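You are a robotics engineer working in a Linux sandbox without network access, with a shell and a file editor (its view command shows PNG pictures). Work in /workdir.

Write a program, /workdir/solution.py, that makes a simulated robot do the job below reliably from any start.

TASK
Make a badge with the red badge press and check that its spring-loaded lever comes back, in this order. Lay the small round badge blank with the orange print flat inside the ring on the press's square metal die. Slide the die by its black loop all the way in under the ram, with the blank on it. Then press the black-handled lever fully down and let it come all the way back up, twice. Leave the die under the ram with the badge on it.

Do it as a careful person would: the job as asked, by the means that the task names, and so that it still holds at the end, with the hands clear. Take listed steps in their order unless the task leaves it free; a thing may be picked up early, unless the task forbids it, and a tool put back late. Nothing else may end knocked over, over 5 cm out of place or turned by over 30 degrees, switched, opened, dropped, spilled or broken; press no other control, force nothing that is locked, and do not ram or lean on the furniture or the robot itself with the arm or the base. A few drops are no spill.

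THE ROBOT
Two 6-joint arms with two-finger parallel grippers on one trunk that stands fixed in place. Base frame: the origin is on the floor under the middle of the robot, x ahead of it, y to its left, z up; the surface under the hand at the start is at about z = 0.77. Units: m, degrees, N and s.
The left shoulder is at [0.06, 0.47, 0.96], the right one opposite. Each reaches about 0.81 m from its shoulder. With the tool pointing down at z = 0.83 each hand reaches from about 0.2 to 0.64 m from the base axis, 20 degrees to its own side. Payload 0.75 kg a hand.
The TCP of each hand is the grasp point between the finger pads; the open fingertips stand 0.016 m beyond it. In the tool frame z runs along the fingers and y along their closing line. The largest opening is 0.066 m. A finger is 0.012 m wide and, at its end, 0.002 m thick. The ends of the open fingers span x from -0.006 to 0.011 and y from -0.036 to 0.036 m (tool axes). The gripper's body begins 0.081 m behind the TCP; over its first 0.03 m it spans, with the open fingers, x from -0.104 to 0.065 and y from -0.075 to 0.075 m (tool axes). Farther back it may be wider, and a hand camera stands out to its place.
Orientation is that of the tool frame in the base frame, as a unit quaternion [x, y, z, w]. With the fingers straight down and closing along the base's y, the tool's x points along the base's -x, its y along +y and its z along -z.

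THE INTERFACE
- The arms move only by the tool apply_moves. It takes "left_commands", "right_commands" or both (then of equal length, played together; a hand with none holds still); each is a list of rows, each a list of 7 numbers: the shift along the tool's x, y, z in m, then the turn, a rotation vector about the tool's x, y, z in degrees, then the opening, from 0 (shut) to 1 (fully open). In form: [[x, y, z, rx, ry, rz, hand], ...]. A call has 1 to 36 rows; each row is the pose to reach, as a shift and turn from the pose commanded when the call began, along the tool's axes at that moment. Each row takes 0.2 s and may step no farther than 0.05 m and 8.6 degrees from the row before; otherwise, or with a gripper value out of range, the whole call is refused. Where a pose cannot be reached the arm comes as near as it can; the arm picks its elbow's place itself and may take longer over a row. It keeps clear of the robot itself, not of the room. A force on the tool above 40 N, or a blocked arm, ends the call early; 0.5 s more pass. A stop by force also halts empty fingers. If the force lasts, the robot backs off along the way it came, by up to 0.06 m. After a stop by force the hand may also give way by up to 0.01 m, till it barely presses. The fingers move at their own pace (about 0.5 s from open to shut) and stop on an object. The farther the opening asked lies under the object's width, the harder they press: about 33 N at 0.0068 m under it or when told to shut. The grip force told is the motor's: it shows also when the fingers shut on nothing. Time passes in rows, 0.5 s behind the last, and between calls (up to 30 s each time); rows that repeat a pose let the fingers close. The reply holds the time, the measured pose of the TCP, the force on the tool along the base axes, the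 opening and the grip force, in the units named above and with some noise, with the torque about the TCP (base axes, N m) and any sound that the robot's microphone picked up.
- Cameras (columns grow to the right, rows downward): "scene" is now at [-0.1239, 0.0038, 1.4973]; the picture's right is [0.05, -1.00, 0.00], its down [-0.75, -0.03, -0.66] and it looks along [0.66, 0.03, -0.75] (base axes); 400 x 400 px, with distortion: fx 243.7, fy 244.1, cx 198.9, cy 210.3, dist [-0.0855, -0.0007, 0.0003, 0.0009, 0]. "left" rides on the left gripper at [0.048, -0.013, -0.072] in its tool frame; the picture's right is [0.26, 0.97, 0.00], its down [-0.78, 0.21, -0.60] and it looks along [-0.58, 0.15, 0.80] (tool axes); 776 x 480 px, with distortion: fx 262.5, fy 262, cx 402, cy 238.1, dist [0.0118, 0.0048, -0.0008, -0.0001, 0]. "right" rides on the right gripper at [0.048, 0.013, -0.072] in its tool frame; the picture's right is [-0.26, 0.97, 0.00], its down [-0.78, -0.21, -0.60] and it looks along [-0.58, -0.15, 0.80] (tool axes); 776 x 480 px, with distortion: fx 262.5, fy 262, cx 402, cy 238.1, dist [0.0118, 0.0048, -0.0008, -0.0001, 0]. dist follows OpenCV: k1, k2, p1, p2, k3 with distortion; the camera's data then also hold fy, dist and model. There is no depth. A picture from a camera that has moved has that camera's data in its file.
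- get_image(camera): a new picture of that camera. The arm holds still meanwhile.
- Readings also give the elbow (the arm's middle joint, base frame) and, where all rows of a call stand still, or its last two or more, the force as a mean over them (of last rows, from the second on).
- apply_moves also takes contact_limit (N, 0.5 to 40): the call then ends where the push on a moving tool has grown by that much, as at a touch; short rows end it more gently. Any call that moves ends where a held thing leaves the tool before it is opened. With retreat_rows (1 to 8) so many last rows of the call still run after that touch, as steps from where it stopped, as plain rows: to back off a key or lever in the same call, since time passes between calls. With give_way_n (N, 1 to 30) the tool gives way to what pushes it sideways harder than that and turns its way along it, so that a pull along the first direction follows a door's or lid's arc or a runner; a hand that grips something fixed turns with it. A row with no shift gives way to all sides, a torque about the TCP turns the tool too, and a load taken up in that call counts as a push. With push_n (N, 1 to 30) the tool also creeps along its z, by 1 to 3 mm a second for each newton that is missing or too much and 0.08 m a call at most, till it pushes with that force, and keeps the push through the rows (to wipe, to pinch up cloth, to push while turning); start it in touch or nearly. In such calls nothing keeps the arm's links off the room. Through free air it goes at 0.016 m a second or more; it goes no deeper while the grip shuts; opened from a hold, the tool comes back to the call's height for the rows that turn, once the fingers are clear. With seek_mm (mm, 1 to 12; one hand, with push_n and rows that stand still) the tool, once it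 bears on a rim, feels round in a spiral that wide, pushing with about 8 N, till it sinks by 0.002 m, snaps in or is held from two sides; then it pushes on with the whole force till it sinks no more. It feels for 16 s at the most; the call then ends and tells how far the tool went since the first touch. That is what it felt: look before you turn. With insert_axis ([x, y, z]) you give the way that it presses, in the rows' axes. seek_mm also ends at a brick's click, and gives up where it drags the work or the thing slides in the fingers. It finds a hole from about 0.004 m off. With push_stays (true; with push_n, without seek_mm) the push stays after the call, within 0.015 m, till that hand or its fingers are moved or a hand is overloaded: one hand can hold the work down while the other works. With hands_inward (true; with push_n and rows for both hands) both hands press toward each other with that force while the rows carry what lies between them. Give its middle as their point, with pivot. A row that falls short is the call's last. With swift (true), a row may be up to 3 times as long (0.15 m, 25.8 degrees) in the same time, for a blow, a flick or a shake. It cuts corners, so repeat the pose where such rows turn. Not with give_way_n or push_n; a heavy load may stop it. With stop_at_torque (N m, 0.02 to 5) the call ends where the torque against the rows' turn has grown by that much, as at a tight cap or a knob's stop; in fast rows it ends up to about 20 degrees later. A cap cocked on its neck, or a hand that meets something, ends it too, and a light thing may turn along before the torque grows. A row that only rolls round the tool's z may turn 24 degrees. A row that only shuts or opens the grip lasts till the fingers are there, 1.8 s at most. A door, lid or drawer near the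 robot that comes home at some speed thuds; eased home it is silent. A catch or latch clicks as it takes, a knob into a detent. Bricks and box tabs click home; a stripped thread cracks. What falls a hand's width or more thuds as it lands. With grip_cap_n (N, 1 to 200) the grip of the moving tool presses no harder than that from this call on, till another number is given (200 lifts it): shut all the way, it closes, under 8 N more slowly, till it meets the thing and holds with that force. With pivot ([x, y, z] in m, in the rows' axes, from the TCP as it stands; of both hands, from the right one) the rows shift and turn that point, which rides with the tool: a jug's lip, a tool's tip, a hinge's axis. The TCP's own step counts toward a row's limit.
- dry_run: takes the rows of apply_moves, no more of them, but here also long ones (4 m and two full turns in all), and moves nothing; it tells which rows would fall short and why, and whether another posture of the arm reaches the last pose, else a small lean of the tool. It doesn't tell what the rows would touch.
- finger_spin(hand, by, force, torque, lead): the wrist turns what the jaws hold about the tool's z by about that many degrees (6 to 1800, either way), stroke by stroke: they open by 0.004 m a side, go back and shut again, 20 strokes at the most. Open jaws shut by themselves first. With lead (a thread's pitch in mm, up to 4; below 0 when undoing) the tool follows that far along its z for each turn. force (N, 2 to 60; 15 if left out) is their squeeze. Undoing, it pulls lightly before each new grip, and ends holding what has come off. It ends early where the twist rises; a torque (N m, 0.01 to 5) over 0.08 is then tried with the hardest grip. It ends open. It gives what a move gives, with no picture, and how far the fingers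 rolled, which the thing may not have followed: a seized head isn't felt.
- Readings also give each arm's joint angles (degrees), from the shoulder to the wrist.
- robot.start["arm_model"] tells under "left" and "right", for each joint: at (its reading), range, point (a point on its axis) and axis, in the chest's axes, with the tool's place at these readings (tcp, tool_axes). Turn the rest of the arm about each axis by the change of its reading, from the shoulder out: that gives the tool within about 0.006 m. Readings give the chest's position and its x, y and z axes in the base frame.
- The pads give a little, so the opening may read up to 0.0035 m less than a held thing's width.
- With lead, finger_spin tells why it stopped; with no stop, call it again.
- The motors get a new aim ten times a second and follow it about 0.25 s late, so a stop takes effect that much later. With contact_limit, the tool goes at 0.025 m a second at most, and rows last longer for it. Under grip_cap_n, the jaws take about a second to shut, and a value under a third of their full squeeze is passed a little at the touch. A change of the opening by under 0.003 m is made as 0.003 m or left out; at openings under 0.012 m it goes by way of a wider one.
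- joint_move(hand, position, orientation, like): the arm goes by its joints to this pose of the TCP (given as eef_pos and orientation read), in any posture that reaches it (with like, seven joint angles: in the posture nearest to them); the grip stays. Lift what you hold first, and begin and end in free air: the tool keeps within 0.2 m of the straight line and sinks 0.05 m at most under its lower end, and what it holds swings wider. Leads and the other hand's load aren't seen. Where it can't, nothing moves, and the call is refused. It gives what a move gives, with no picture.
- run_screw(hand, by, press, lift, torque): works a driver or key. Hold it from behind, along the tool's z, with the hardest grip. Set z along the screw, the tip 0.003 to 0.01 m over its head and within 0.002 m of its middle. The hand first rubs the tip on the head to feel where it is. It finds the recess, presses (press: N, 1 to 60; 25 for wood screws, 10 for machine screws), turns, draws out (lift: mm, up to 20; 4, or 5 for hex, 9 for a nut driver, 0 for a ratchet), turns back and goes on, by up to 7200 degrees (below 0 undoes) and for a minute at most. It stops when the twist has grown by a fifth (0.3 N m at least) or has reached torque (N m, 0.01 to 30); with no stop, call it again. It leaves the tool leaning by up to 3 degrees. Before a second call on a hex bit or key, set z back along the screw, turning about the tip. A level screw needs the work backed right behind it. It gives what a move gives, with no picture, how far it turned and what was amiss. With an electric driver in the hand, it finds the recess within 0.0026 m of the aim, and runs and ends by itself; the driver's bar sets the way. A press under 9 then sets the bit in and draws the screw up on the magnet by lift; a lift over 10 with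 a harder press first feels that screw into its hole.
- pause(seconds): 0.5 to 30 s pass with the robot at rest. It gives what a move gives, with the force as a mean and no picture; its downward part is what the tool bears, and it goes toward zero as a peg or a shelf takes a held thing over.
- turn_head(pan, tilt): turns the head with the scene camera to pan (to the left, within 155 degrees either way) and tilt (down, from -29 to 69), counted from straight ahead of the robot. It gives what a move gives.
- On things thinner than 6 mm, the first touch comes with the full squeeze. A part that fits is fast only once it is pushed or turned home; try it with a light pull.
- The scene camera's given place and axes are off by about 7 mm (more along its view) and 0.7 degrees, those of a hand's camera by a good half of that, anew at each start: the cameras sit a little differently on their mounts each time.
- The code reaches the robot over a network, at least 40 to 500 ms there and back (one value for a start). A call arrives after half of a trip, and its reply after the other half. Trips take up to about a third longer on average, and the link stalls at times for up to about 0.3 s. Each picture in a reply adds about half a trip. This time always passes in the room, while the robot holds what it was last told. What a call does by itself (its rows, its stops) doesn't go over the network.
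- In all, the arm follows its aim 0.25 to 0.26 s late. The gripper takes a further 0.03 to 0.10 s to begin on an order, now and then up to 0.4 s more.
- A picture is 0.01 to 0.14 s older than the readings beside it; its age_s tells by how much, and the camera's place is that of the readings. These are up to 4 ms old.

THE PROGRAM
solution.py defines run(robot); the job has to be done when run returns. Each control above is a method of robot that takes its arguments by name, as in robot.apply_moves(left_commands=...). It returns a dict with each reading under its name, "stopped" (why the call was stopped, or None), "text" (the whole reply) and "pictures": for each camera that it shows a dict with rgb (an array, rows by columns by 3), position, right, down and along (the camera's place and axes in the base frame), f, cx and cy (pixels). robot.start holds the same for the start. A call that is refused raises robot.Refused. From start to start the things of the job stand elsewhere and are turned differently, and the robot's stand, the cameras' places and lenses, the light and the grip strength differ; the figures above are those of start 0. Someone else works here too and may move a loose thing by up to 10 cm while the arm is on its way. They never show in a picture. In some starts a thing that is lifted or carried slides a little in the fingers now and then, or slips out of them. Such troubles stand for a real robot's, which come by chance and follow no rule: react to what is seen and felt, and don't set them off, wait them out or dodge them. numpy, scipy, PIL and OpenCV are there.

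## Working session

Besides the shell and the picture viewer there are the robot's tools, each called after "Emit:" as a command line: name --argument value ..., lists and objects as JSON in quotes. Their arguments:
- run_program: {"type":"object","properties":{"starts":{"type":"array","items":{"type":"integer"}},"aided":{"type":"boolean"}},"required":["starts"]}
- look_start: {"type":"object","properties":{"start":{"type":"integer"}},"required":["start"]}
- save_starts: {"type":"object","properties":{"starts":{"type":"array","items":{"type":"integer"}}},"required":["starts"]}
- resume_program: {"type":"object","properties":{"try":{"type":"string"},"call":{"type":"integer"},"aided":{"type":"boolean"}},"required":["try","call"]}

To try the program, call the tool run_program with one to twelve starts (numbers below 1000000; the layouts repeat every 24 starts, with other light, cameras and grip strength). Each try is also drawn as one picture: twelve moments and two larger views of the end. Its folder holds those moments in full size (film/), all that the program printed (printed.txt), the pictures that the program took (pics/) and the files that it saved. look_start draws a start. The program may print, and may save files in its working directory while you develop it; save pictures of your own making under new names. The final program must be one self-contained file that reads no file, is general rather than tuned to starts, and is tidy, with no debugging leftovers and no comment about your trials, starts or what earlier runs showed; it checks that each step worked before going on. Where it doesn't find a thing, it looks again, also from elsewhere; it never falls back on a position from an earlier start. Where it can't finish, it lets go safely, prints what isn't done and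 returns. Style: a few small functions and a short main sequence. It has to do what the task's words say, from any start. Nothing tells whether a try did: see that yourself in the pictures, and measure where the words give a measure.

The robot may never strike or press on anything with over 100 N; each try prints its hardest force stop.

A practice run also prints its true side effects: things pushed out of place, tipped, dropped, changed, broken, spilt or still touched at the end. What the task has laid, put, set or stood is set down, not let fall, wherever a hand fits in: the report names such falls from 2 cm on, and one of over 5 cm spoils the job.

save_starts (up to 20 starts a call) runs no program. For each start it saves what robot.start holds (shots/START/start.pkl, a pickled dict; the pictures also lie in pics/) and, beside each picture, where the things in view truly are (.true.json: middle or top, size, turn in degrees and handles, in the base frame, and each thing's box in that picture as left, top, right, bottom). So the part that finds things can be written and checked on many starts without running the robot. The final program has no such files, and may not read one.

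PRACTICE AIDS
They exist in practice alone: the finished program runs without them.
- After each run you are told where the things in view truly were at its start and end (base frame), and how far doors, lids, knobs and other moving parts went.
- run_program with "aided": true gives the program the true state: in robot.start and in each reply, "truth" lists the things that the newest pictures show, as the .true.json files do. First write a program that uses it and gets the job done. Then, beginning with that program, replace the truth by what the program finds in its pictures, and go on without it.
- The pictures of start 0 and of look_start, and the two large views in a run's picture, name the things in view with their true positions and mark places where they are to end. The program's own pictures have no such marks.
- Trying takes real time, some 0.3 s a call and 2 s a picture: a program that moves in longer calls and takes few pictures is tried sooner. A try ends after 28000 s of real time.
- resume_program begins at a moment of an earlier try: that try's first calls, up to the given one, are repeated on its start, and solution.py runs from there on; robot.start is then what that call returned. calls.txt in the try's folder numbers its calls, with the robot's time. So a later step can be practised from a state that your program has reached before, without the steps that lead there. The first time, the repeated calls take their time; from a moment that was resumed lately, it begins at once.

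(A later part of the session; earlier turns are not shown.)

Emit:
run_program --starts '[7,2,11,8,16,22]' --aided true

```text
start 7: the program ran to its end; ended at 139 s after 81 calls; force stops 0; side effects: badge press die was not taken as far as it goes; picture: runs/008_start7/film.png
truly, at the start (base frame, m): badge blank middle [0.615, 0.105, 0.774], turned 77.0 degrees; badge die top [0.52, -0.05, 0.806], turned -90.0 degrees; badge die middle [0.514, -0.05, 0.798], slid to 0.0 (shut 0.0, open 0.095); badge press lever middle [0.609, -0.05, 0.955], turned to -0.0 degrees (shut 0.0, open 60.0)
truly, at the end (base frame, m): badge blank middle [0.522, -0.05, 0.811], turned 61.0 degrees; badge die top [0.521, -0.051, 0.806], turned -90.0 degrees; badge die middle [0.515, -0.051, 0.798], slid to 0.0 (shut 0.0, open 0.095); badge press lever middle [0.61, -0.05, 0.955], turned to -0.0 degrees (shut 0.0, open 60.0); badge press middle [0.576, -0.05, 0.832], turned -90.0 degrees
truly, parts that move: badge die slides from 0 (shut) to 95 (open) mm: 0 at the start, 0 to 2.9 on the way, 0 at the end; badge press lever turns from 0 (shut) to 60 (open) degrees: -0 at the start, -0 to -0 on the way, -0 at the end
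 tips [-67.3  -1.9  46.5] gap 26.0 F [-6.  7.  5.] TRUE slid 0.0 lever -0.0 blank [ 0.  0. 41.] tilt 0 
 look #17 left
  sight [88] True jump [ 2.7 -0.2  1.4] tips [-64.5  -2.1  47.8] turn [-2.4  0.8  0.9]
  see_die [88, 24] [ 0.8 -0.1  0.1]
   t 111 tips [-68.6  -1.8  43.6] gap 26.0 F [-10.  12.   5.] TRUE slid 0.0 lever -0.0 blank [ 0.  0. 41.] tilt 0 
   t 113 tips [-61.6  -2.4  27. ] gap 26.0 F [-11.  10.   6.] TRUE slid 0.0 lever -0.0 blank [ 0.  0. 41.] tilt 0 
   t 115 tips [-61.7  -4.6  27.5] gap 16.9 F [-13.  14.   6.] TRUE slid -0.0 lever -0.0 blank [ 0.  1. 42.] tilt 0 
slide_die: the fingers missed the loop
== let_go
   t 116 tips [-59.9  -3.3  27.4] gap 34.8 F [-12.  13.   6.] TRUE slid 0.0 lever -0.0 blank [ 0.  1. 41.] tilt 0 
   t 120 tips [-84.4  47.7  84.8] gap 34.8 F [ 7. -8. -8.] TRUE slid 0.0 lever -0.0 blank [ 0.  1. 41.] tilt 0 
== slide_die
   t 121 tips [-84.6  47.9  85.2] gap 25.7 F [ 11. -11.  -6.] TRUE slid 0.0 lever -0.0 blank [ 0.  1. 41.] tilt 0 
   t 125 tips [-86.   -1.9  81.9] gap 25.7 F [-11.  15.   2.] TRUE slid 0.0 lever -0.0 blank [ 0.  1. 41.] tilt 0 
 look #18 left
  sight [103] True jump [-2.8  0.6 -1.4] tips [-88.8  -1.4  80.6] turn [-1.8  1.3  0.6]
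  see_die [103, 24] [ 0.8 -0.1 -0. ]
   t 127 tips [-68.7  -2.6  46.4] gap 25.7 F [-12.  12.   6.] TRUE slid 0.0 lever -0.0 blank [ 0.  1. 41.] tilt 0 
 look #19 left
  sight [88] True jump [ 1.7 -0.3  0.7] tips [-66.9  -2.8  47.1] turn [-2.1  1.2  0.8]
  see_die [88, 26] [ 0.9 -0.1  0.1]
   t 129 tips [-67.1  -2.7  45.8] gap 25.7 F [-10.  10.   4.] TRUE slid 0.0 lever -0.0 blank [ 0.  1. 41.] tilt 0 
   t 130 tips [-68.   -0.8  42. ] gap 25.7 F [ 2. -3.  5.] TRUE slid 0.0 lever -0.0 blank [ 0.  1. 41.] tilt 0 
   t 131 tips [-68.6  -1.2  42.5] gap 25.7 F [-11.  12.   5.] TRUE slid 0.0 lever -0.0 blank [ 0.  1. 41.] tilt 0 
   t 132 tips [-61.2  -3.1  28.2] gap 25.7 F [-12.  11.   6.] TRUE slid 0.0 lever -0.0 blank [ 0.  1. 41.] tilt 0 
   t 134 tips [-62.5  -5.2  27.3] gap 16.6 F [-13.  10.   6.] TRUE slid -0.0 lever -0.0 blank [ 1.  1. 42.] tilt 0 
slide_die: the fingers missed the loop
== let_go
   t 136 tips [-60.1  -3.8  27.4] gap 34.6 F [-9. 10.  6.] TRUE slid 0.0 lever -0.0 blank [ 1.  1. 41.] tilt 0 
   t 139 tips [-84.6  45.   85.7] gap 34.6 F [ 10. -14.  -8.] TRUE slid 0.0 lever -0.0 blank [ 1.  1. 41.] tilt 0 
Gave up, as the fingers missed the loop. Not done: slide the die in; work the lever once; work it a second time; check the die and take the hand away.

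start 2: the program ran to its end; ended at 248 s after 155 calls; force stops 0; side effects: badge press die was not taken as far as it goes; picture: runs/008_start2/film.png
truly, at the start (base frame, m): badge blank middle [0.518, 0.092, 0.774], turned 12.0 degrees; badge die top [0.47, 0.0, 0.806], turned -90.0 degrees; badge die middle [0.464, 0.0, 0.798], slid to 0.0 (shut 0.0, open 0.095); badge press lever middle [0.559, 0.0, 0.955], turned to -0.0 degrees (shut 0.0, open 60.0); taper candle middle [0.633, -0.405, 1.103], turned 90.0 degrees; taper candle middle [0.73, -0.39, 1.148], turned 90.0 degrees; taper candle middle [0.744, -0.487, 1.103], turned 90.0 degrees
truly, at the end (base frame, m): badge blank middle [0.47, -0.003, 0.811], turned 3.0 degrees; badge die top [0.471, -0.002, 0.806], turned -89.0 degrees; badge die middle [0.465, -0.002, 0.798], slid to 0.0 (shut 0.0, open 0.095); badge press lever middle [0.56, -0.001, 0.955], turned to -0.0 degrees (shut 0.0, open 60.0); badge press middle [0.526, -0.002, 0.832], turned -89.0 degrees; taper candle middle [0.633, -0.405, 1.103], turned 90.0 degrees; taper candle middle [0.73, -0.39, 1.148], turned 90.0 degrees; taper candle middle [0.744, -0.487, 1.103], turned 90.0 degrees
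truly, parts that move: badge die slides from 0 (shut) to 95 (open) mm: 0 at the start, 0 to 0 on the way, 0 at the end; badge press lever turns from 0 (shut) to 60 (open) degrees: -0 at the start, -0 to -0 on the way, -0 at the end
   t 215 tips [-84.6  -2.2  82.6] gap 27.8 F [-10.  11.   4.] TRUE slid 0.0 lever -0.0 blank [-1. -1. 41.] tilt 0 
 look #41 left
  sight [105] True jump [ 1.1  3.  -0.9] tips [-83.5   0.8  81.7] turn [ 2.8 -2.8 -6.7]
  see_die [105, 29] [0.7 0.  0.2]
   t 219 tips [-69.3  -2.7  46.8] gap 27.8 F [-7.  8.  8.] TRUE slid 0.0 lever -0.0 blank [-1. -1. 41.] tilt 0 
 look #42 left
  sight [77] True jump [-1.2 -1.9  0.5] tips [-70.5  -4.5  47.3] turn [ 1.8 -2.7 -7. ]
  see_die [77, 29] [0.9 0.  0.3]
   t 220 tips [-67.8  -2.   43.1] gap 27.8 F [-9.  9.  7.] TRUE slid 0.0 lever -0.0 blank [-1. -1. 41.] tilt 0 
   t 222 tips [-62.3  -1.8  26.7] gap 27.8 F [-7.  8.  8.] TRUE slid 0.0 lever -0.0 blank [-1. -1. 41.] tilt 0 
   t 224 tips [-62.4  -3.4  26. ] gap 16.9 F [-4.  5.  7.] TRUE slid -0.0 lever -0.0 blank [-1. -1. 42.] tilt 0 
slide_die: the fingers missed the loop
== let_go
   t 225 tips [-62.1  -0.6  24.3] gap 35.1 F [-6.  8.  6.] TRUE slid 0.0 lever -0.0 blank [-1. -1. 41.] tilt 0 
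   t 229 tips [-85.1  48.3  84.9] gap 35.1 F [  8. -12. -10.] TRUE slid 0.0 lever -0.0 blank [-1. -1. 41.] tilt 0 
== slide_die
   t 231 tips [-85.5  49.8  84.2] gap 27.0 F [ 6. -8. -9.] TRUE slid 0.0 lever -0.0 blank [-1. -1. 41.] tilt 0 
   t 234 tips [-86.3  -0.9  82.6] gap 27.0 F [-9. 12.  4.] TRUE slid 0.0 lever -0.0 blank [-1. -1. 41.] tilt 0 
 look #43 left
  sight [106] True jump [ 1.1  3.  -0.3] tips [-85.2   2.1  82.3] turn [ 2.8 -2.9 -6.9]
  see_die [106, 28] [ 0.7 -0.   0.2]
   t 238 tips [-69.8  -2.3  45.6] gap 27.0 F [-8.  9.  8.] TRUE slid 0.0 lever -0.0 blank [-1. -1. 41.] tilt 0 
 look #44 left
  sight [76] True jump [-2.  -1.9  0.4] tips [-71.7  -4.1  46. ] turn [ 1.7 -2.8 -7.3]
  see_die [76, 30] [0.6 0.1 0.4]
   t 240 tips [-68.3  -1.8  43.5] gap 27.0 F [-8.  8.  8.] TRUE slid 0.0 lever -0.0 blank [-1. -1. 41.] tilt 0 
   t 242 tips [-62.4  -2.6  27.6] gap 27.0 F [-8.  7.  9.] TRUE slid 0.0 lever -0.0 blank [-1. -1. 41.] tilt 0 
   t 244 tips [-63.8  -4.5  27.7] gap 16.6 F [-9.  7.  7.] TRUE slid -0.0 lever -0.0 blank [-1. -1. 42.] tilt 0 
slide_die: the fingers missed the loop
== let_go
   t 245 tips [-62.8  -3.5  27.3] gap 34.6 F [-8.  7.  7.] TRUE slid 0.0 lever -0.0 blank [-1. -1. 41.] tilt 0 
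   t 248 tips [-86.8  45.5  88.1] gap 34.6 F [  9. -12. -10.] TRUE slid 0.0 lever -0.0 blank [-1. -1. 41.] tilt 0 
Gave up, as the fingers missed the loop. Not done: slide the die in; work the lever once; work it a second time; check the die and take the hand away.

start 11: the program ran to its end; ended at 147 s after 87 calls; force stops 0; side effects: badge press die was not taken as far as it goes; picture: runs/008_start11/film.png
truly, at the start (base frame, m): badge blank middle [0.657, 0.237, 0.774], turned -123.0 degrees; badge die top [0.52, 0.0, 0.806], turned -90.0 degrees; badge die middle [0.514, 0.0, 0.798], slid to 0.0 (shut 0.0, open 0.095); badge press lever middle [0.609, 0.0, 0.955], turned to -0.0 degrees (shut 0.0, open 60.0)
truly, at the end (base frame, m): badge blank middle [0.518, 0.001, 0.811], turned -147.0 degrees; badge die top [0.52, 0.0, 0.806], turned -90.0 degrees; badge die middle [0.514, 0.0, 0.798], slid to 0.0 (shut 0.0, open 0.095); badge press lever middle [0.609, 0.0, 0.955], turned to -0.0 degrees (shut 0.0, open 60.0); badge press middle [0.575, 0.0, 0.832], turned -90.0 degrees
truly, parts that move: badge die slides from 0 (shut) to 95 (open) mm: 0 at the start, 0 to 1.7 on the way, 0 at the end; badge press lever turns from 0 (shut) to 60 (open) degrees: -0 at the start, -0 to -0 on the way, -0 at the end
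ap 26.7 F [ 11. -11.  -7.] TRUE slid 0.0 lever -0.0 blank [-2.  1. 41.] tilt 0 
   t 119 tips [-84.7  -1.8  82.7] gap 26.7 F [-12.  12.   3.] TRUE slid 0.0 lever -0.0 blank [-2.  1. 41.] tilt 0 
 look #15 left
  sight [93] True jump [-0.8 -0.3  1. ] tips [-85.5  -2.1  83.7] turn [ 0.6 -2.3 -1.5]
  see_die [93, 23] [ 0.7 -0.1 -0. ]
   t 122 tips [-69.7  -2.3  45.6] gap 26.7 F [-11.  10.   8.] TRUE slid 0.0 lever -0.0 blank [-2.  1. 41.] tilt 0 
 look #16 left
  sight [73] True jump [ 0.7  0.8 -1.4] tips [-69.1  -1.6  44.2] turn [ 0.5 -2.2 -1.5]
  see_die [73, 28] [ 0.8 -0.1  0.1]
   t 124 tips [-61.3  -2.3  26.9] gap 26.7 F [-11.  10.   7.] TRUE slid 0.0 lever -0.0 blank [-2.  1. 41.] tilt 0 
   t 126 tips [-63.2  -3.9  26.1] gap 16.5 F [-12.   9.   6.] TRUE slid -0.0 lever -0.0 blank [-2.  1. 42.] tilt 0 
slide_die: the fingers missed the loop
== let_go
   t 127 tips [-60.6  -2.7  26.4] gap 34.5 F [-9.  9.  6.] TRUE slid 0.0 lever -0.0 blank [-2.  1. 41.] tilt 0 
   t 130 tips [-84.2  47.3  85.9] gap 34.5 F [ 11. -11.  -8.] TRUE slid 0.0 lever -0.0 blank [-2.  1. 41.] tilt 0 
== slide_die
   t 131 tips [-85.3  49.1  84.9] gap 27.0 F [ 7. -8. -9.] TRUE slid 0.0 lever -0.0 blank [-2.  1. 41.] tilt 0 
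   t 135 tips [-85.3  -1.4  81.7] gap 27.0 F [-11.  11.   3.] TRUE slid 0.0 lever -0.0 blank [-2.  1. 41.] tilt 0 
 look #17 left
  sight [88] True jump [-0.8 -0.7  1. ] tips [-86.1  -2.1  82.6] turn [ 0.7 -2.4 -1.6]
  see_die [88, 24] [ 0.8 -0.1 -0.1]
   t 137 tips [-68.4  -2.9  46. ] gap 27.0 F [-11.  11.   5.] TRUE slid 0.0 lever -0.0 blank [-2.  1. 41.] tilt 0 
 look #18 left
  sight [76] True jump [ 1.5  1.4 -0.1] tips [-66.9  -1.6  45.9] turn [ 0.7 -2.4 -1.3]
  see_die [76, 27] [ 0.6 -0.1  0.2]
   t 139 tips [-67.5  -3.1  44. ] gap 27.0 F [-11.  11.   7.] TRUE slid 0.0 lever -0.0 blank [-2.  1. 41.] tilt 0 
   t 140 tips [-64.   -3.1  26.9] gap 27.0 F [-11.   9.   8.] TRUE slid 0.0 lever -0.0 blank [-2.  1. 41.] tilt 0 
   t 143 tips [-62.6  -2.8  27.5] gap 16.2 F [-13.  11.   6.] TRUE slid -0.0 lever -0.0 blank [-2.  1. 42.] tilt 0 
slide_die: the fingers missed the loop
== let_go
   t 144 tips [-62.1  -2.5  27.8] gap 34.2 F [-10.   7.   7.] TRUE slid 0.0 lever -0.0 blank [-2.  1. 41.] tilt 0 
   t 147 tips [-87.4  46.6  87.9] gap 34.2 F [ 11. -12.  -9.] TRUE slid 0.0 lever -0.0 blank [-2.  1. 41.] tilt 0 
Gave up, as the fingers missed the loop. Not done: slide the die in; work the lever once; work it a second time; check the die and take the hand away.

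start 8: the program ran to its end; ended at 212 s after 100 calls; force stops 0; side effects: none; picture: runs/008_start8/film.png
truly, at the start (base frame, m): badge blank middle [0.501, 0.136, 0.774], turned -107.0 degrees; badge die top [0.47, 0.0, 0.806], turned -90.0 degrees; badge die middle [0.464, 0.0, 0.798], slid to 0.0 (shut 0.0, open 0.095); badge press lever middle [0.559, 0.0, 0.955], turned to -0.0 degrees (shut 0.0, open 60.0)
truly, at the end (base frame, m): badge blank middle [0.565, 0.001, 0.811], turned -123.0 degrees; badge die top [0.565, 0.0, 0.806], turned -90.0 degrees; badge die middle [0.559, 0.0, 0.798], slid to 0.0941 (shut 0.0, open 0.095); badge press lever middle [0.559, 0.0, 0.955], turned to -0.0 degrees (shut 0.0, open 60.0); badge press middle [0.526, 0.0, 0.832], turned -90.0 degrees
truly, parts that move: badge die slides from 0 (shut) to 95 (open) mm: 0 at the start, 0 to 95 on the way, 94.1 at the end; badge press lever turns from 0 (shut) to 60 (open) degrees: -0 at the start, -0 to 56.1 on the way, -0 at the end
-29.9  84.8] gap 65.9 F [-2.  2. 17.] TRUE slid 95.0 lever 56.1 blank [94.  1. 41.] tilt 0 
  hand_angle [] 2.4
  hand_angle [] 2.4
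   t 159 tips [ 56.5 -27.4 268.9] gap 65.9 F [-17.  12.   2.] TRUE slid 94.4 lever -0.0 blank [93.4  1.  41. ] tilt 0 
  hand_angle [] 63.1
   t 160 tips [ 57.  -27.3 269.1] gap 65.9 F [-15.  10.   2.] TRUE slid 94.4 lever -0.0 blank [93.4  1.  41. ] tilt 0 
   t 165 tips [ -2.4  50.5 331.6] gap 65.9 F [ 16. -10.  -4.] TRUE slid 94.4 lever -0.0 blank [93.4  1.  41. ] tilt 0 
 look #21 left
  sight [87] True jump [ 2.  -1.4  1.6] tips [ -0.4  49.1 333.3] turn [ 2.8  1.1 -0.9]
  see_lever [87] 60.5
== work_lever
   t 171 tips [ 56.  -26.8 268.4] gap 65.9 F [-17.  13.   2.] TRUE slid 94.4 lever -0.0 blank [93.4  1.  41. ] tilt 0 
   t 177 tips [-27.3 -26.5  94.7] gap 65.9 F [ 2. -0.  9.] TRUE slid 94.4 lever 54.4 blank [93.4  1.  41. ] tilt 0 
  hand_angle [] 5.5
   t 178 tips [-26.9 -27.   89.9] gap 65.9 F [ 4. -1. 11.] TRUE slid 94.5 lever 55.5 blank [94.5  1.  41. ] tilt 1 
  hand_angle [] 4.1
   t 180 tips [-25.9 -29.   87.6] gap 65.9 F [ 3. -1. 14.] TRUE slid 94.8 lever 55.9 blank [94.8  1.  41. ] tilt 1 
  hand_angle [] 3.3
   t 181 tips [-23.8 -31.1  87.2] gap 65.9 F [ 2. -2. 18.] TRUE slid 94.8 lever 56.1 blank [95.8  1.  41. ] tilt 0 
  hand_angle [] 3.1
  hand_angle [] 3.1
   t 187 tips [ 55.5 -27.2 268.3] gap 65.9 F [-17.  12.   2.] TRUE slid 94.1 lever -0.0 blank [94.1  1.  41. ] tilt 0 
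  hand_angle [] 62.7
   t 188 tips [ 55.8 -27.2 268.7] gap 65.9 F [-16.  12.   1.] TRUE slid 94.1 lever -0.0 blank [94.1  1.  41. ] tilt 0 
   t 194 tips [ -1.4  50.7 330.9] gap 65.9 F [ 16. -10.  -4.] TRUE slid 94.1 lever -0.0 blank [94.1  1.  41. ] tilt 0 
 look #22 left
  sight [88] True jump [-0.4 -0.1 -0.2] tips [ -1.8  50.6 330.8] turn [ 2.9  1.2 -0.9]
  see_lever [88] 60.5
== is_loaded
   t 202 tips [ 44.7  67.2 127.2] gap 65.9 F [-16.  10.   2.] TRUE slid 94.1 lever -0.0 blank [94.1  1.  41. ] tilt 0 
   t 204 tips [ 50.6  69.6 101.2] gap 65.9 F [-17.  11.   2.] TRUE slid 94.1 lever -0.0 blank [94.1  1.  41. ] tilt 0 
 look #23 left
  sight [69] True jump [-6.2  5.2 -1.9] tips [44.3 74.7 99.3] turn [ 1.1 -0.9 -1.5]
  see_die [69, 38] [93.9  0.3  0.9]
  see_blank [36, 35] [95.   0.4 48.5]
  ring_offset [69, 38, 36, 35] [1.1 0.1 2.6]
   t 212 tips [-59.7 169.5 253.7] gap 65.9 F [ 14. -10.   2.] TRUE slid 94.1 lever -0.0 blank [94.1  1.  41. ] tilt 0 
Done: the badge is on the die under the ram, and the lever came back up twice.

start 16: the program ran to its end; ended at 123 s after 80 calls; force stops 0; side effects: badge press die was not taken as far as it goes; picture: runs/008_start16/film.png
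truly, at the start (base frame, m): badge blank middle [0.578, 0.092, 0.774], turned 72.0 degrees; badge die top [0.47, 0.0, 0.806], turned -90.0 degrees; badge die middle [0.464, 0.0, 0.798], slid to 0.0 (shut 0.0, open 0.095); badge press lever middle [0.559, 0.0, 0.955], turned to -0.0 degrees (shut 0.0, open 60.0)
truly, at the end (base frame, m): badge blank middle [0.652, 0.083, 0.774], turned 72.0 degrees; badge die top [0.47, 0.0, 0.806], turned -90.0 degrees; badge die middle [0.464, 0.0, 0.798], slid to 0.0 (shut 0.0, open 0.095); badge press lever middle [0.559, 0.0, 0.955], turned to -0.0 degrees (shut 0.0, open 60.0); badge press middle [0.525, 0.0, 0.832], turned -90.0 degrees
truly, parts that move: badge die slides from 0 (shut) to 95 (open) mm: 0 at the start, 0 to 0 on the way, 0 at the end; badge press lever turns from 0 (shut) to 60 (open) degrees: -0 at the start, -0 to -0 on the way, -0 at the end
.9 135.7] gap 66.0 F [ 18. -10.  -4.] TRUE slid 0.0 lever -0.0 blank [182.  83.   4.] tilt 0 
== find_blank
   t 79 tips [-61.1 173.3 252.6] gap 66.0 F [14. -9.  1.] TRUE slid 0.0 lever -0.0 blank [182.  83.   4.] tilt 0 
 look #17 left
  spot_blank [] None
 look #18 scene
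  spot_blank [] None
 look #19 scene
  spot_blank [] [175.5  83.1   7. ]
lay_blank: a place is out of reach
== let_go
   t 82 tips [-63.2 173.4 252.4] gap 66.0 F [13. -9.  1.] TRUE slid 0.0 lever -0.0 blank [182.  83.   4.] tilt 0 
   t 85 tips [-89.2 210.5 323.4] gap 66.0 F [  1.  -1. -10.] TRUE slid 0.0 lever -0.0 blank [182.  83.   4.] tilt 0 
== find_blank
   t 88 tips [-60.5 170.9 252.5] gap 66.0 F [0. 1. 6.] TRUE slid 0.0 lever -0.0 blank [182.  83.   4.] tilt 0 
 look #20 left
  spot_blank [] None
 look #21 scene
  spot_blank [] [173.5  83.1   7. ]
lay_blank: a place is out of reach
== let_go
   t 89 tips [-60.5 170.3 251.3] gap 66.0 F [-2.  3.  3.] TRUE slid 0.0 lever -0.0 blank [182.  83.   4.] tilt 0 
   t 92 tips [-87.5 208.1 322.2] gap 66.0 F [ 1. -2. -8.] TRUE slid 0.0 lever -0.0 blank [182.  83.   4.] tilt 0 
== find_blank
   t 94 tips [-60.5 169.1 250.1] gap 66.0 F [-3.  3.  3.] TRUE slid 0.0 lever -0.0 blank [182.  83.   4.] tilt 0 
 look #22 left
  spot_blank [] None
 look #23 scene
  spot_blank [] None
 look #24 scene
  spot_blank [] None
 look #25 scene
  spot_blank [] None
 look #26 scene
  spot_blank [] None
   t 107 tips [ -0.5  38.9 105.7] gap 66.0 F [-17.  12.   0.] TRUE slid 0.0 lever -0.0 blank [182.  83.   4.] tilt 0 
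 look #27 left
  see_blank [5, 7, 7] None
   t 112 tips [  0.7 137.7  70.2] gap 66.0 F [ 15. -11.  -6.] TRUE slid 0.0 lever -0.0 blank [182.  83.   4.] tilt 0 
 look #28 left
  see_blank [2, 6, 4] None
   t 117 tips [118.2 139.7  68.7] gap 66.0 F [-15.   9.   3.] TRUE slid 0.0 lever -0.0 blank [182.  83.   4.] tilt 0 
 look #29 left
  see_blank [26, 25, 26] [189.   86.7   6. ]
== pick_up
   t 118 tips [118.8 140.6  68.6] gap 56.1 F [-11.   5.   2.] TRUE slid 0.0 lever -0.0 blank [182.  83.   4.] tilt 0 
lay_blank: a place is out of reach
== let_go
   t 120 tips [118.4 140.   68.5] gap 66.0 F [ 7. -4.  1.] TRUE slid 0.0 lever -0.0 blank [182.  83.   4.] tilt 0 
   t 123 tips [ 88.2 173.5 132.5] gap 66.0 F [ 18. -10.  -5.] TRUE slid 0.0 lever -0.0 blank [182.  83.   4.] tilt 0 
Gave up, as a place is out of reach. Not done: lay the blank in the ring; slide the die in; work the lever once; work it a second time; check the die and take the hand away.

start 22: the program ran to its end; ended at 205 s after 113 calls; force stops 0; side effects: badge press die was not taken as far as it goes; picture: runs/008_start22/film.png
truly, at the start (base frame, m): badge blank middle [0.666, 0.209, 0.774], turned -75.0 degrees; badge die top [0.52, 0.0, 0.806], turned -90.0 degrees; badge die middle [0.514, 0.0, 0.798], slid to 0.0 (shut 0.0, open 0.095); badge press lever middle [0.609, 0.0, 0.955], turned to -0.0 degrees (shut 0.0, open 60.0); taper candle middle [0.683, -0.405, 1.103], turned 90.0 degrees
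truly, at the end (base frame, m): badge blank middle [0.546, 0.192, 0.773], turned -106.0 degrees; badge die top [0.52, 0.0, 0.806], turned -90.0 degrees; badge die middle [0.514, 0.0, 0.798], slid to 0.0 (shut 0.0, open 0.095); badge press lever middle [0.609, 0.0, 0.955], turned to -0.0 degrees (shut 0.0, open 60.0); badge press middle [0.575, 0.0, 0.832], turned -90.0 degrees; taper candle middle [0.683, -0.405, 1.103], turned 90.0 degrees
truly, parts that move: badge die slides from 0 (shut) to 95 (open) mm: 0 at the start, 0 to 0 on the way, 0 at the end; badge press lever turns from 0 (shut) to 60 (open) degrees: -0 at the start, -0 to -0 on the way, -0 at the end
ne
   t 144 tips [  0.2 139.5  69.8] gap 54.0 F [ 16. -11.  -6.] TRUE slid 0.0 lever -0.0 blank [ 26. 192.   3.] tilt 180 
 look #33 left
  see_blank [4, 5, 5] None
   t 150 tips [120.2 139.3  69.4] gap 54.0 F [-24.  12.   1.] TRUE slid 0.0 lever -0.0 blank [ 26. 192.   3.] tilt 180 
 look #34 left
  see_blank [3, 2, 3] None
   t 154 tips [118.9 279.4  67.3] gap 54.0 F [22. -7. -5.] TRUE slid 0.0 lever -0.0 blank [ 26. 192.   3.] tilt 180 
 look #35 left
  see_blank [8, 7, 4] None
   t 160 tips [  0.9 278.8  73.5] gap 54.0 F [15. -4. -6.] TRUE slid 0.0 lever -0.0 blank [ 26. 192.   3.] tilt 180 
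 look #36 left
  see_blank [0, 1, 0] None
lay_blank: the blank was not found
== let_go
   t 162 tips [  0.1 278.3  73.9] gap 66.0 F [10. -5. -8.] TRUE slid 0.0 lever -0.0 blank [ 26. 192.   3.] tilt 180 
   t 164 tips [-36.5 304.9 143.1] gap 66.0 F [15. -6. -6.] TRUE slid 0.0 lever -0.0 blank [ 26. 192.   3.] tilt 180 
== find_blank
   t 169 tips [-61.2 170.1 250.8] gap 66.0 F [-13.   9.  -6.] TRUE slid 0.0 lever -0.0 blank [ 26. 192.   3.] tilt 180 
 look #37 left
  spot_blank [] None
 look #38 scene
  spot_blank [] None
 look #39 scene
  spot_blank [] None
 look #40 scene
  spot_blank [] None
 look #41 scene
  spot_blank [] None
   t 180 tips [  1.6  40.7 106.9] gap 66.0 F [-17.  13.  -0.] TRUE slid 0.0 lever -0.0 blank [ 26. 192.   3.] tilt 180 
 look #42 left
  see_blank [10, 2, 4] None
   t 185 tips [ -0.5 140.8  69. ] gap 66.0 F [ 16. -10.  -6.] TRUE slid 0.0 lever -0.0 blank [ 26. 192.   3.] tilt 180 
 look #43 left
  see_blank [7, 1, 5] None
   t 191 tips [119.6 139.9  71.3] gap 66.0 F [-25.  11.   1.] TRUE slid 0.0 lever -0.0 blank [ 26. 192.   3.] tilt 180 
 look #44 left
  see_blank [1, 6, 6] None
   t 195 tips [119.3 280.4  66.7] gap 66.0 F [18. -3. -6.] TRUE slid 0.0 lever -0.0 blank [ 26. 192.   3.] tilt 180 
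 look #45 left
  see_blank [9, 6, 5] None
   t 201 tips [  2.1 280.3  73.7] gap 66.0 F [16. -3. -7.] TRUE slid 0.0 lever -0.0 blank [ 26. 192.   3.] tilt 180 
 look #46 left
  see_blank [0, 0, 4] None
lay_blank: the blank was not found
== let_go
   t 203 tips [  1.7 280.4  73.8] gap 66.0 F [15. -2. -7.] TRUE slid 0.0 lever -0.0 blank [ 26. 192.   3.] tilt 180 
   t 205 tips [-35.7 305.8 142.5] gap 66.0 F [14. -5. -6.] TRUE slid 0.0 lever -0.0 blank [ 26. 192.   3.] tilt 180 
Gave up, as the blank was not found. Not done: lay the blank in the ring; slide the die in; work the lever once; work it a second time; check the die and take the hand away.
```

```bash
cd /workdir && head -75 runs/008_start22/printed.txt | cut -c1-220
```

```text
   t 0 tips [ 300.1  183.7 1149.2] gap 66.0 F [ 1. -0.  1.] TRUE slid 0.0 lever -0.0 blank [146. 209.   4.] tilt 0 
 look #0 scene
  spot_press [174] (array([504.3,  -0.8, 770. ]), array([ 0. ,  0. , -0.5]))
   t 2 tips [-60.4 168.7 231.2] gap 66.0 F [ 15. -11.   2.] TRUE slid 0.0 lever -0.0 blank [146. 209.   4.] tilt 0 
   t 3 tips [-59.3 170.6 250.2] gap 66.0 F [ 15. -10.   5.] TRUE slid 0.0 lever -0.0 blank [146. 209.   4.] tilt 0 
 look #1 left
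  calibrate [44, 43, 44] [ 49.5 -14.1 -91.9]
   t 6 tips [-21.4 110.9 170.4] gap 66.0 F [-12.  11.  -0.] TRUE slid 0.0 lever -0.0 blank [146. 209.   4.] tilt 0 
 look #2 left
  calibrate [61, 61, 61] [ 49.  -14.2 -90.2]
  sight [81] True jump [-15.1   1.4   6.1] tips [-36.6 112.1 176.5] turn [ 1.1 -1.5 -2.9]
== find_blank
   t 9 tips [-60.5 169.3 249.4] gap 66.0 F [13. -9.  0.] TRUE slid 0.0 lever -0.0 blank [146. 209.   4.] tilt 0 
 look #3 left
  spot_blank [] [142.  213.9   7. ]
   t 17 tips [139.3 216.   72.9] gap 66.0 F [-22.   7.   3.] TRUE slid 0.0 lever -0.0 blank [146. 209.   4.] tilt 0 
 look #4 left
  see_blank [25, 26, 27] [146.5 213.3  11.5]
== pick_up
   t 18 tips [141.8 216.6  73.2] gap 56.0 F [-22.   8.   0.] TRUE slid 0.0 lever -0.0 blank [146. 209.   4.] tilt 0 
   t 19 tips [146.9 213.8  80.5] gap 56.0 F [-25.   9.   1.] TRUE slid 0.0 lever -0.0 blank [146. 209.   4.] tilt 0 
 look #5 left
  see_blank [29, 29, 29] [146.4 212.8   9.7]
   t 22 tips [146.2 212.8  23.2] gap 56.0 F [ 5. -2.  6.] TRUE slid 0.0 lever -0.0 blank [146. 209.   4.] tilt 0 
 look #6 left
  see_blank [25, 26, 26] [146.1 213.8  10.7]
   t 23 tips [144.1 214.   19.8] gap 56.0 F [ 2. -2. -6.] TRUE slid 0.0 lever -0.0 blank [146. 209.   4.] tilt 0 
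   t 23 tips [145.5 214.8  21.9] gap 56.0 F [-5.  2. -8.] TRUE slid 0.0 lever -0.0 blank [146. 209.   4.] tilt 0 
   t 24 tips [146.7 213.   24.7] gap 56.0 F [14. -6. -6.] TRUE slid 0.0 lever -0.0 blank [146. 209.   4.] tilt 0 
   t 25 tips [147.5 214.2  10.3] gap 56.0 F [ 4. -2.  6.] TRUE slid 0.0 lever -0.0 blank [146. 209.   4.] tilt 0 
   t 26 tips [147.1 214.1  10.3] gap 56.0 F [-22.   9.   4.] TRUE slid 0.0 lever -0.0 blank [146. 209.   4.] tilt 0 
   t 27 tips [147.4 213.9  10.1] gap 56.0 F [ 9. -2.  8.] TRUE slid 0.0 lever -0.0 blank [146. 209.   4.] tilt 0 
   t 28 tips [147.3 213.9  10.1] gap 56.0 F [ 8. -1.  8.] TRUE slid 0.0 lever -0.0 blank [146. 209.   4.] tilt 0 
   t 29 tips [147.3 213.8  10. ] gap 55.6 F [ 7. -2.  7.] TRUE slid 0.0 lever -0.0 blank [146. 209.   4.] tilt 0 
   t 29 tips [147.3 214.    9.9] gap 56.0 F [13. -4.  6.] TRUE slid 0.0 lever -0.0 blank [146. 209.   4.] tilt 0 
   t 32 tips [144.1 209.3   9.8] gap 36.4 F [ 9. -4.  7.] TRUE slid 0.0 lever -0.0 blank [143. 205.   4.] tilt 0 
== set_in_ring
   t 34 tips [142.9 210.6  58.7] gap 36.4 F [-1. -0. -8.] TRUE slid 0.0 lever -0.0 blank [143. 206.  50.] tilt 1 
   t 39 tips [ 82.8 209.2  62. ] gap 0.0 F [-8.  2. -1.] TRUE slid 0.0 lever -0.0 blank [ 26. 192.   3.] tilt 180 stopped in row 15 (left hand): the held thing left the tool; the commanded pose is now the measured one
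lay_blank: the arm was stopped (stopped in row 15 (left hand): the held thing left the tool; the commanded pose is now the measured one)
== let_go
   t 40 tips [ 82.9 209.3  62. ] gap 18.0 F [ 3. -0.  1.] TRUE slid 0.0 lever -0.0 blank [ 26. 192.   3.] tilt 180 
   t 43 tips [ 52.5 238.5 142.7] gap 18.0 F [18. -7. -4.] TRUE slid 0.0 lever -0.0 blank [ 26. 192.   3.] tilt 180 
== find_blank
   t 47 tips [-60.6 171.1 266.7] gap 18.0 F [ 1. -0. -9.] TRUE slid 0.0 lever -0.0 blank [ 26. 192.   3.] tilt 180 
 look #7 left
  spot_blank [] None
 look #8 scene
  spot_blank [] None
 look #9 scene
  spot_blank [] None
 look #10 scene
  spot_blank [] None
 look #11 scene
  spot_blank [] None
   t 58 tips [  2.9  39.9 118.5] gap 18.0 F [-18.  15.  -1.] TRUE slid 0.0 lever -0.0 blank [ 26. 192.   3.] tilt 180 
 look #12 left
  see_blank [4, 6, 3] None
   t 62 tips [  4.1 138.6  81.4] gap 18.0 F [ 17. -10.  -5.] TRUE slid 0.0 lever -0.0 blank [ 26. 192.   3.] tilt 180 
 look #13 left
  see_blank [1, 7, 8] None
   t 68 tips [121.5 139.2  79.3] gap 18.0 F [-23.  11.   2.] TRUE slid 0.0 lever -0.0 blank [ 26. 192.   3.] tilt 180 
 look #14 left
  see_blank [4, 7, 6] None
   t 73 tips [121.9 278.4  76.8] gap 18.0 F [22. -6. -4.] TRUE slid 0.0 lever -0.0 blank [ 26. 192.   3.] tilt 180 
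 look #15 left
  see_blank [5, 6, 5] None
   t 78 tips [  1.6 279.5  77.2] gap 18.0 F [16. -4. -6.] TRUE slid 0.0 lever -0.0 blank [ 26. 192.   3.] tilt 180 
 look #16 left
  see_blank [2, 2, 1] None
lay_blank: the blank was not found
== let_go
   t 80 tips [  1.4 279.3  77.4] gap 36.0 F [14. -3. -8.] TRUE slid 0.0 lever -0.0 blank [ 26. 192.   3.] tilt 180 
   t 82 tips [-34.7 305.9 148.6] gap 36.0 F [14. -5. -5.] TRUE slid 0.0 lever -0.0 blank [ 26. 192.   3.] tilt 180 
== find_blank
```

```bash
cd /workdir && head -150 runs/008_start2/printed.txt | cut -c1-200
```

```text
   t 0 tips [ 259.8  123.9 1149.1] gap 66.0 F [ 1. -1.  1.] TRUE slid 0.0 lever -0.0 blank [48. 92.  4.] tilt 0 
 look #0 scene
  spot_press [183] (array([476.8,   6.3, 770. ]), array([-0. ,  0. ,  0.3]))
   t 2 tips [-59.6 168.2 233.8] gap 66.0 F [ 12. -10.   2.] TRUE slid 0.0 lever -0.0 blank [48. 92.  4.] tilt 0 
   t 3 tips [-60.1 171.2 250.4] gap 66.0 F [12. -8.  0.] TRUE slid 0.0 lever -0.0 blank [48. 92.  4.] tilt 0 
 look #1 left
  calibrate [51, 51, 27] [ 47.2  -9.9 -81.9]
  sight [74] True jump [ 3.4 10.9  0.2] tips [-56.7 182.1 250.6] turn [ 3.1 -2.6 -4.4]
== find_blank
   t 5 tips [-59.8 169.7 252.4] gap 66.0 F [2. 0. 7.] TRUE slid 0.0 lever -0.0 blank [48. 92.  4.] tilt 0 
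 look #2 left
  spot_blank [] None
 look #3 scene
  spot_blank [] None
 look #4 scene
  spot_blank [] [29.8 99.6  7. ]
   t 13 tips [ 27.8 100.1  74.9] gap 66.0 F [-13.  10.   4.] TRUE slid 0.0 lever -0.0 blank [48. 92.  4.] tilt 0 
 look #5 left
  see_blank [17, 17, 18] None
 look #6 scene
  spot_blank [] None
 look #7 scene
  spot_blank [] None
   t 21 tips [ -0.5  40.7 103.6] gap 66.0 F [-15.  11.   2.] TRUE slid 0.0 lever -0.0 blank [48. 92.  4.] tilt 0 
 look #8 left
  see_blank [21, 18, 21] [ 52.7 104.5  11.9]
== pick_up
   t 23 tips [ -2.4  39.1 103.9] gap 55.9 F [-15.  10.   2.] TRUE slid 0.0 lever -0.0 blank [48. 92.  4.] tilt 0 
   t 28 tips [ 52.5 105.1  77.3] gap 55.9 F [ 1. -1.  3.] TRUE slid 0.0 lever -0.0 blank [48. 92.  4.] tilt 0 
 look #9 left
  see_blank [23, 21, 20] [ 51.7 101.8   6.7]
   t 30 tips [ 51.8 102.2  23.4] gap 55.9 F [-2.  2.  5.] TRUE slid 0.0 lever -0.0 blank [48. 92.  4.] tilt 0 
   t 31 tips [ 52.5 101.7  23.3] gap 55.9 F [ 3. -1.  7.] TRUE slid 0.0 lever -0.0 blank [48. 92.  4.] tilt 0 
   t 32 tips [ 52.2 101.8  22.9] gap 55.9 F [ 3. -1.  5.] TRUE slid 0.0 lever -0.0 blank [48. 92.  4.] tilt 0 
 look #10 left
  see_blank [18, 17, 7] None
lay_blank: the blank is no longer where it was
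== let_go
   t 34 tips [ 50.9 102.2  20.1] gap 66.0 F [ 3. -1.  5.] TRUE slid 0.0 lever -0.0 blank [48. 92.  4.] tilt 0 
   t 36 tips [ 21.2 138.9  79.5] gap 66.0 F [ 14. -10.  -7.] TRUE slid 0.0 lever -0.0 blank [48. 92.  4.] tilt 0 
== find_blank
   t 41 tips [-58.7 170.9 251.2] gap 66.0 F [  2.   0. -11.] TRUE slid 0.0 lever -0.0 blank [48. 92.  4.] tilt 0 
 look #11 left
  spot_blank [] None
 look #12 scene
  spot_blank [] [37.7 93.5  7. ]
   t 47 tips [39.4 92.4 78.2] gap 66.0 F [-13.   9.   3.] TRUE slid 0.0 lever -0.0 blank [48. 92.  4.] tilt 0 
 look #13 left
  see_blank [20, 18, 20] [ 52.2 103.9   7.5]
== pick_up
   t 48 tips [40.7 91.2 79.4] gap 55.9 F [-9.  6.  3.] TRUE slid 0.0 lever -0.0 blank [48. 92.  4.] tilt 0 
   t 50 tips [ 51.9 105.   78. ] gap 55.9 F [-15.   9.   1.] TRUE slid 0.0 lever -0.0 blank [48. 92.  4.] tilt 0 
 look #14 left
  see_blank [23, 23, 23] [ 52.3 101.7   6.7]
   t 52 tips [ 50.2 101.3  20.6] gap 55.9 F [ 4. -1.  6.] TRUE slid 0.0 lever -0.0 blank [48. 92.  4.] tilt 0 
   t 53 tips [ 51.6 100.7  20.6] gap 55.9 F [-15.   9.   5.] TRUE slid 0.0 lever -0.0 blank [48. 92.  4.] tilt 0 
   t 54 tips [ 50.9 102.3  19.6] gap 55.9 F [13. -9. -7.] TRUE slid 0.0 lever -0.0 blank [48. 92.  4.] tilt 0 
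   t 55 tips [ 51.7 103.1  19.3] gap 55.9 F [14. -9. -8.] TRUE slid 0.0 lever -0.0 blank [48. 92.  4.] tilt 0 
   t 56 tips [ 53.1 100.6  22.2] gap 55.9 F [-3.  3. -6.] TRUE slid 0.0 lever -0.0 blank [48. 92.  4.] tilt 0 
   t 57 tips [ 51.3 102.6  19.9] gap 55.9 F [ 13. -10.  -8.] TRUE slid 0.0 lever -0.0 blank [48. 92.  4.] tilt 0 
 look #15 left
  see_blank [19, 19, 8] None
lay_blank: the blank is no longer where it was
== let_go
   t 58 tips [ 50.8 102.7  20. ] gap 66.0 F [13. -9. -7.] TRUE slid 0.0 lever -0.0 blank [48. 92.  4.] tilt 0 
   t 61 tips [ 23.5 139.2  84.8] gap 66.0 F [13. -8. -7.] TRUE slid 0.0 lever -0.0 blank [48. 92.  4.] tilt 0 
== find_blank
   t 66 tips [-60.4 170.2 251.8] gap 66.0 F [  1.  -0. -10.] TRUE slid 0.0 lever -0.0 blank [48. 92.  4.] tilt 0 
 look #16 left
  spot_blank [] None
 look #17 scene
  spot_blank [] [37.7 93.5  7. ]
   t 72 tips [37.4 93.9 77.7] gap 66.0 F [-13.   9.   4.] TRUE slid 0.0 lever -0.0 blank [48. 92.  4.] tilt 0 
 look #18 left
  see_blank [17, 20, 20] [ 51.4 103.8  10.5]
== pick_up
   t 74 tips [38.3 93.1 77.8] gap 55.9 F [-14.  11.   2.] TRUE slid 0.0 lever -0.0 blank [48. 92.  4.] tilt 0 
   t 75 tips [ 50.2 102.4  80.4] gap 55.9 F [-16.  10.   1.] TRUE slid 0.0 lever -0.0 blank [48. 92.  4.] tilt 0 
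 look #19 left
  see_blank [22, 22, 23] [ 51.5 102.3   8.8]
   t 77 tips [ 51.  103.6  22.4] gap 55.9 F [ 3. -2.  6.] TRUE slid 0.0 lever -0.0 blank [48. 92.  4.] tilt 0 
   t 78 tips [ 50.8 103.6  21.6] gap 55.9 F [-1.  2.  5.] TRUE slid 0.0 lever -0.0 blank [48. 92.  4.] tilt 0 
   t 79 tips [ 52.3 101.8  23.7] gap 55.9 F [-2.  2. -6.] TRUE slid 0.0 lever -0.0 blank [48. 92.  4.] tilt 0 
 look #20 left
  see_blank [18, 18, 4] None
lay_blank: the blank is no longer where it was
== let_go
   t 81 tips [ 52.9 100.6  25.5] gap 66.0 F [-4.  2. -5.] TRUE slid 0.0 lever -0.0 blank [48. 92.  4.] tilt 0 
   t 83 tips [ 24.8 134.5  87.9] gap 66.0 F [ 14. -10.  -7.] TRUE slid 0.0 lever -0.0 blank [48. 92.  4.] tilt 0 
== find_blank
   t 88 tips [-60.2 169.9 252.9] gap 66.0 F [ 2.  0. -9.] TRUE slid 0.0 lever -0.0 blank [48. 92.  4.] tilt 0 
 look #21 left
  spot_blank [] None
 look #22 scene
  spot_blank [] [37.7 93.5  7. ]
   t 94 tips [36.6 93.7 77.4] gap 66.0 F [-14.  10.   4.] TRUE slid 0.0 lever -0.0 blank [48. 92.  4.] tilt 0 
 look #23 left
  see_blank [18, 22, 21] [ 51.1 103.7  10. ]
== pick_up
   t 95 tips [37.7 93.2 76.6] gap 55.9 F [-14.  11.   2.] TRUE slid 0.0 lever -0.0 blank [48. 92.  4.] tilt 0 
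   t 96 tips [ 49.1 102.9  78.5] gap 55.9 F [-15.  10.   2.] TRUE slid 0.0 lever -0.0 blank [48. 92.  4.] tilt 0 
 look #24 left
  see_blank [20, 19, 22] [ 51.1 102.6  10. ]
   t 99 tips [ 51.5 104.2  24.1] gap 55.9 F [ 4. -3.  6.] TRUE slid 0.0 lever -0.0 blank [48. 92.  4.] tilt 0 
   t 100 tips [ 52.3 102.3  25.5] gap 55.9 F [-14.  10.   4.] TRUE slid 0.0 lever -0.0 blank [48. 92.  4.] tilt 0 
 look #25 left
  see_blank [19, 18, 18] None
lay_blank: the blank is no longer where it was
== let_go
   t 101 tips [ 51.9 100.6  26. ] gap 66.0 F [-10.   5.   4.] TRUE slid 0.0 lever -0.0 blank [48. 92.  4.] tilt 0 
   t 104 tips [ 26.1 136.   88.4] gap 66.0 F [ 14. -10.  -7.] TRUE slid 0.0 lever -0.0 blank [48. 92.  4.] tilt 0 
== find_blank
   t 108 tips [-59.2 169.9 252.1] gap 66.0 F [ 1. -1. -9.] TRUE slid 0.0 lever -0.0 blank [48. 92.  4.] tilt 0 
 look #26 left
  spot_blank [] None
 look #27 scene
  spot_blank [] [37.7 93.5  7. ]
   t 114 tips [36.1 94.7 73.4] gap 66.0 F [-13.  10.   3.] TRUE slid 0.0 lever -0.0 blank [48. 92.  4.] tilt 0 
 look #28 left
  see_blank [20, 23, 22] [ 51.9 103.5   9.6]
== pick_up
   t 116 tips [37.6 92.7 75.2] gap 55.9 F [-4.  3.  4.] TRUE slid 0.0 lever -0.0 blank [48. 92.  4.] tilt 0 
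   t 117 tips [ 52.1 105.   77.8] gap 55.9 F [-15.   9.   2.] TRUE slid 0.0 lever -0.0 blank [48. 92.  4.] tilt 0 
 look #29 left
  see_blank [26, 25, 24] [ 51.9 102.1   6.5]
   t 119 tips [ 52.5 101.6  22.9] gap 55.9 F [ 4. -1.  5.] TRUE slid 0.0 lever -0.0 blank [48. 92.  4.] tilt 0 
   t 120 tips [ 52.5 102.3  21.2] gap 55.9 F [-1. -0.  4.] TRUE slid 0.0 lever -0.0 blank [48. 92.  4.] tilt 0 
 look #30 left
  see_blank [20, 16, 7] [ 52.6 104.7   8.1]
   t 122 tips [ 51.8 105.5  19. ] gap 55.9 F [ 14. -10. -10.] TRUE slid 0.0 lever -0.0 blank [48. 92.  4.] tilt 0 
   t 122 tips [ 52.  106.3  18.5] gap 55.9 F [  9.  -6. -10.] TRUE slid 0.0 lever -0.0 blank [48. 92.  4.] tilt 0 
   t 123 tips [ 51.9 104.8  21.1] gap 55.9 F [ 15. -11.  -8.] TRUE slid 0.0 lever -0.0 blank [48. 92.  4.] tilt 0 
   t 124 tips [ 52.3 105.1  22.3] gap 55.9 F [12. -8. -8.] TRUE slid 0.0 lever -0.0 blank [48. 92.  4.] tilt 0 
   t 125 tips [ 53.1 104.    7.8] gap 55.9 F [-2.  0.  8.] TRUE slid 0.0 lever -0.0 blank [48. 92.  4.] tilt 0 
   t 126 tips [ 53.2 104.2   7.6] gap 55.6 F [-8.  5.  6.] TRUE slid 0.0 lever -0.0 blank [48. 92.  4.] tilt 0 
   t 127 tips [ 53.2 104.1   7.6] gap 55.6 F [-1.  2.  8.] TRUE slid 0.0 lever -0.0 blank [48. 92.  4.] tilt 0 
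   t 128 tips [ 53.2 104.3   7.5] gap 55.9 F [-2.  2.  9.] TRUE slid 0.0 lever -0.0 blank [48. 92.  4.] tilt 0 
   t 129 tips [ 53.2 104.4   7.5] gap 55.9 F [-4.  3.  9.] TRUE slid 0.0 lever -0.0 blank [48. 92.  4.] tilt 0 
   t 130 tips [ 53.1 104.9   7.6] gap 55.9 F [-6.  2.  8.] TRUE slid 0.0 lever -0.0 blank [48. 92.  4.] tilt 0 
   t 132 tips [ 55.9 107.6   7.5] gap 36.7 F [-2.  4.  9.] TRUE slid 0.0 lever -0.0 blank [51. 94.  4.] tilt 0 
== set_in_ring
   t 134 tips [ 54.4 105.   61.8] gap 36.7 F [-2.  0. -9.] TRUE slid 0.0 lever -0.0 blank [51. 93. 57.] tilt 0 
   t 141 tips [-1.3  0.9 57.9] gap 36.7 F [-15.  15.   2.] TRUE slid 0.0 lever -0.0 blank [ -5. -10.  54.] tilt 1 
 look #31 left
  sight [58] True jump [ -2.3 -11.3  -0.2] tips [ -3.6 -10.3  57.6] turn [ 3.6 -2.9 -5.8]
  see_die [58, 26] [ 0.3 -0.   0.7]
  see_blank [32, 32] [ -3.7 -10.   58.7]
  ring_offset [58, 26, 32, 32] [ -4. -10.  13.]
   t 143 tips [-0.1 -0.9 55. ] gap 36.7 F [ 15. -16.  -6.] TRUE slid 0.0 lever -0.0 blank [-2.  0. 51.] tilt 1 
   t 144 tips [-0.2 -0.4 55.4] gap 36.7 F [ 16. -17.  -6.] TRUE slid 0.0 lever -0.0 blank [-2.  0. 51.] tilt 1 
```

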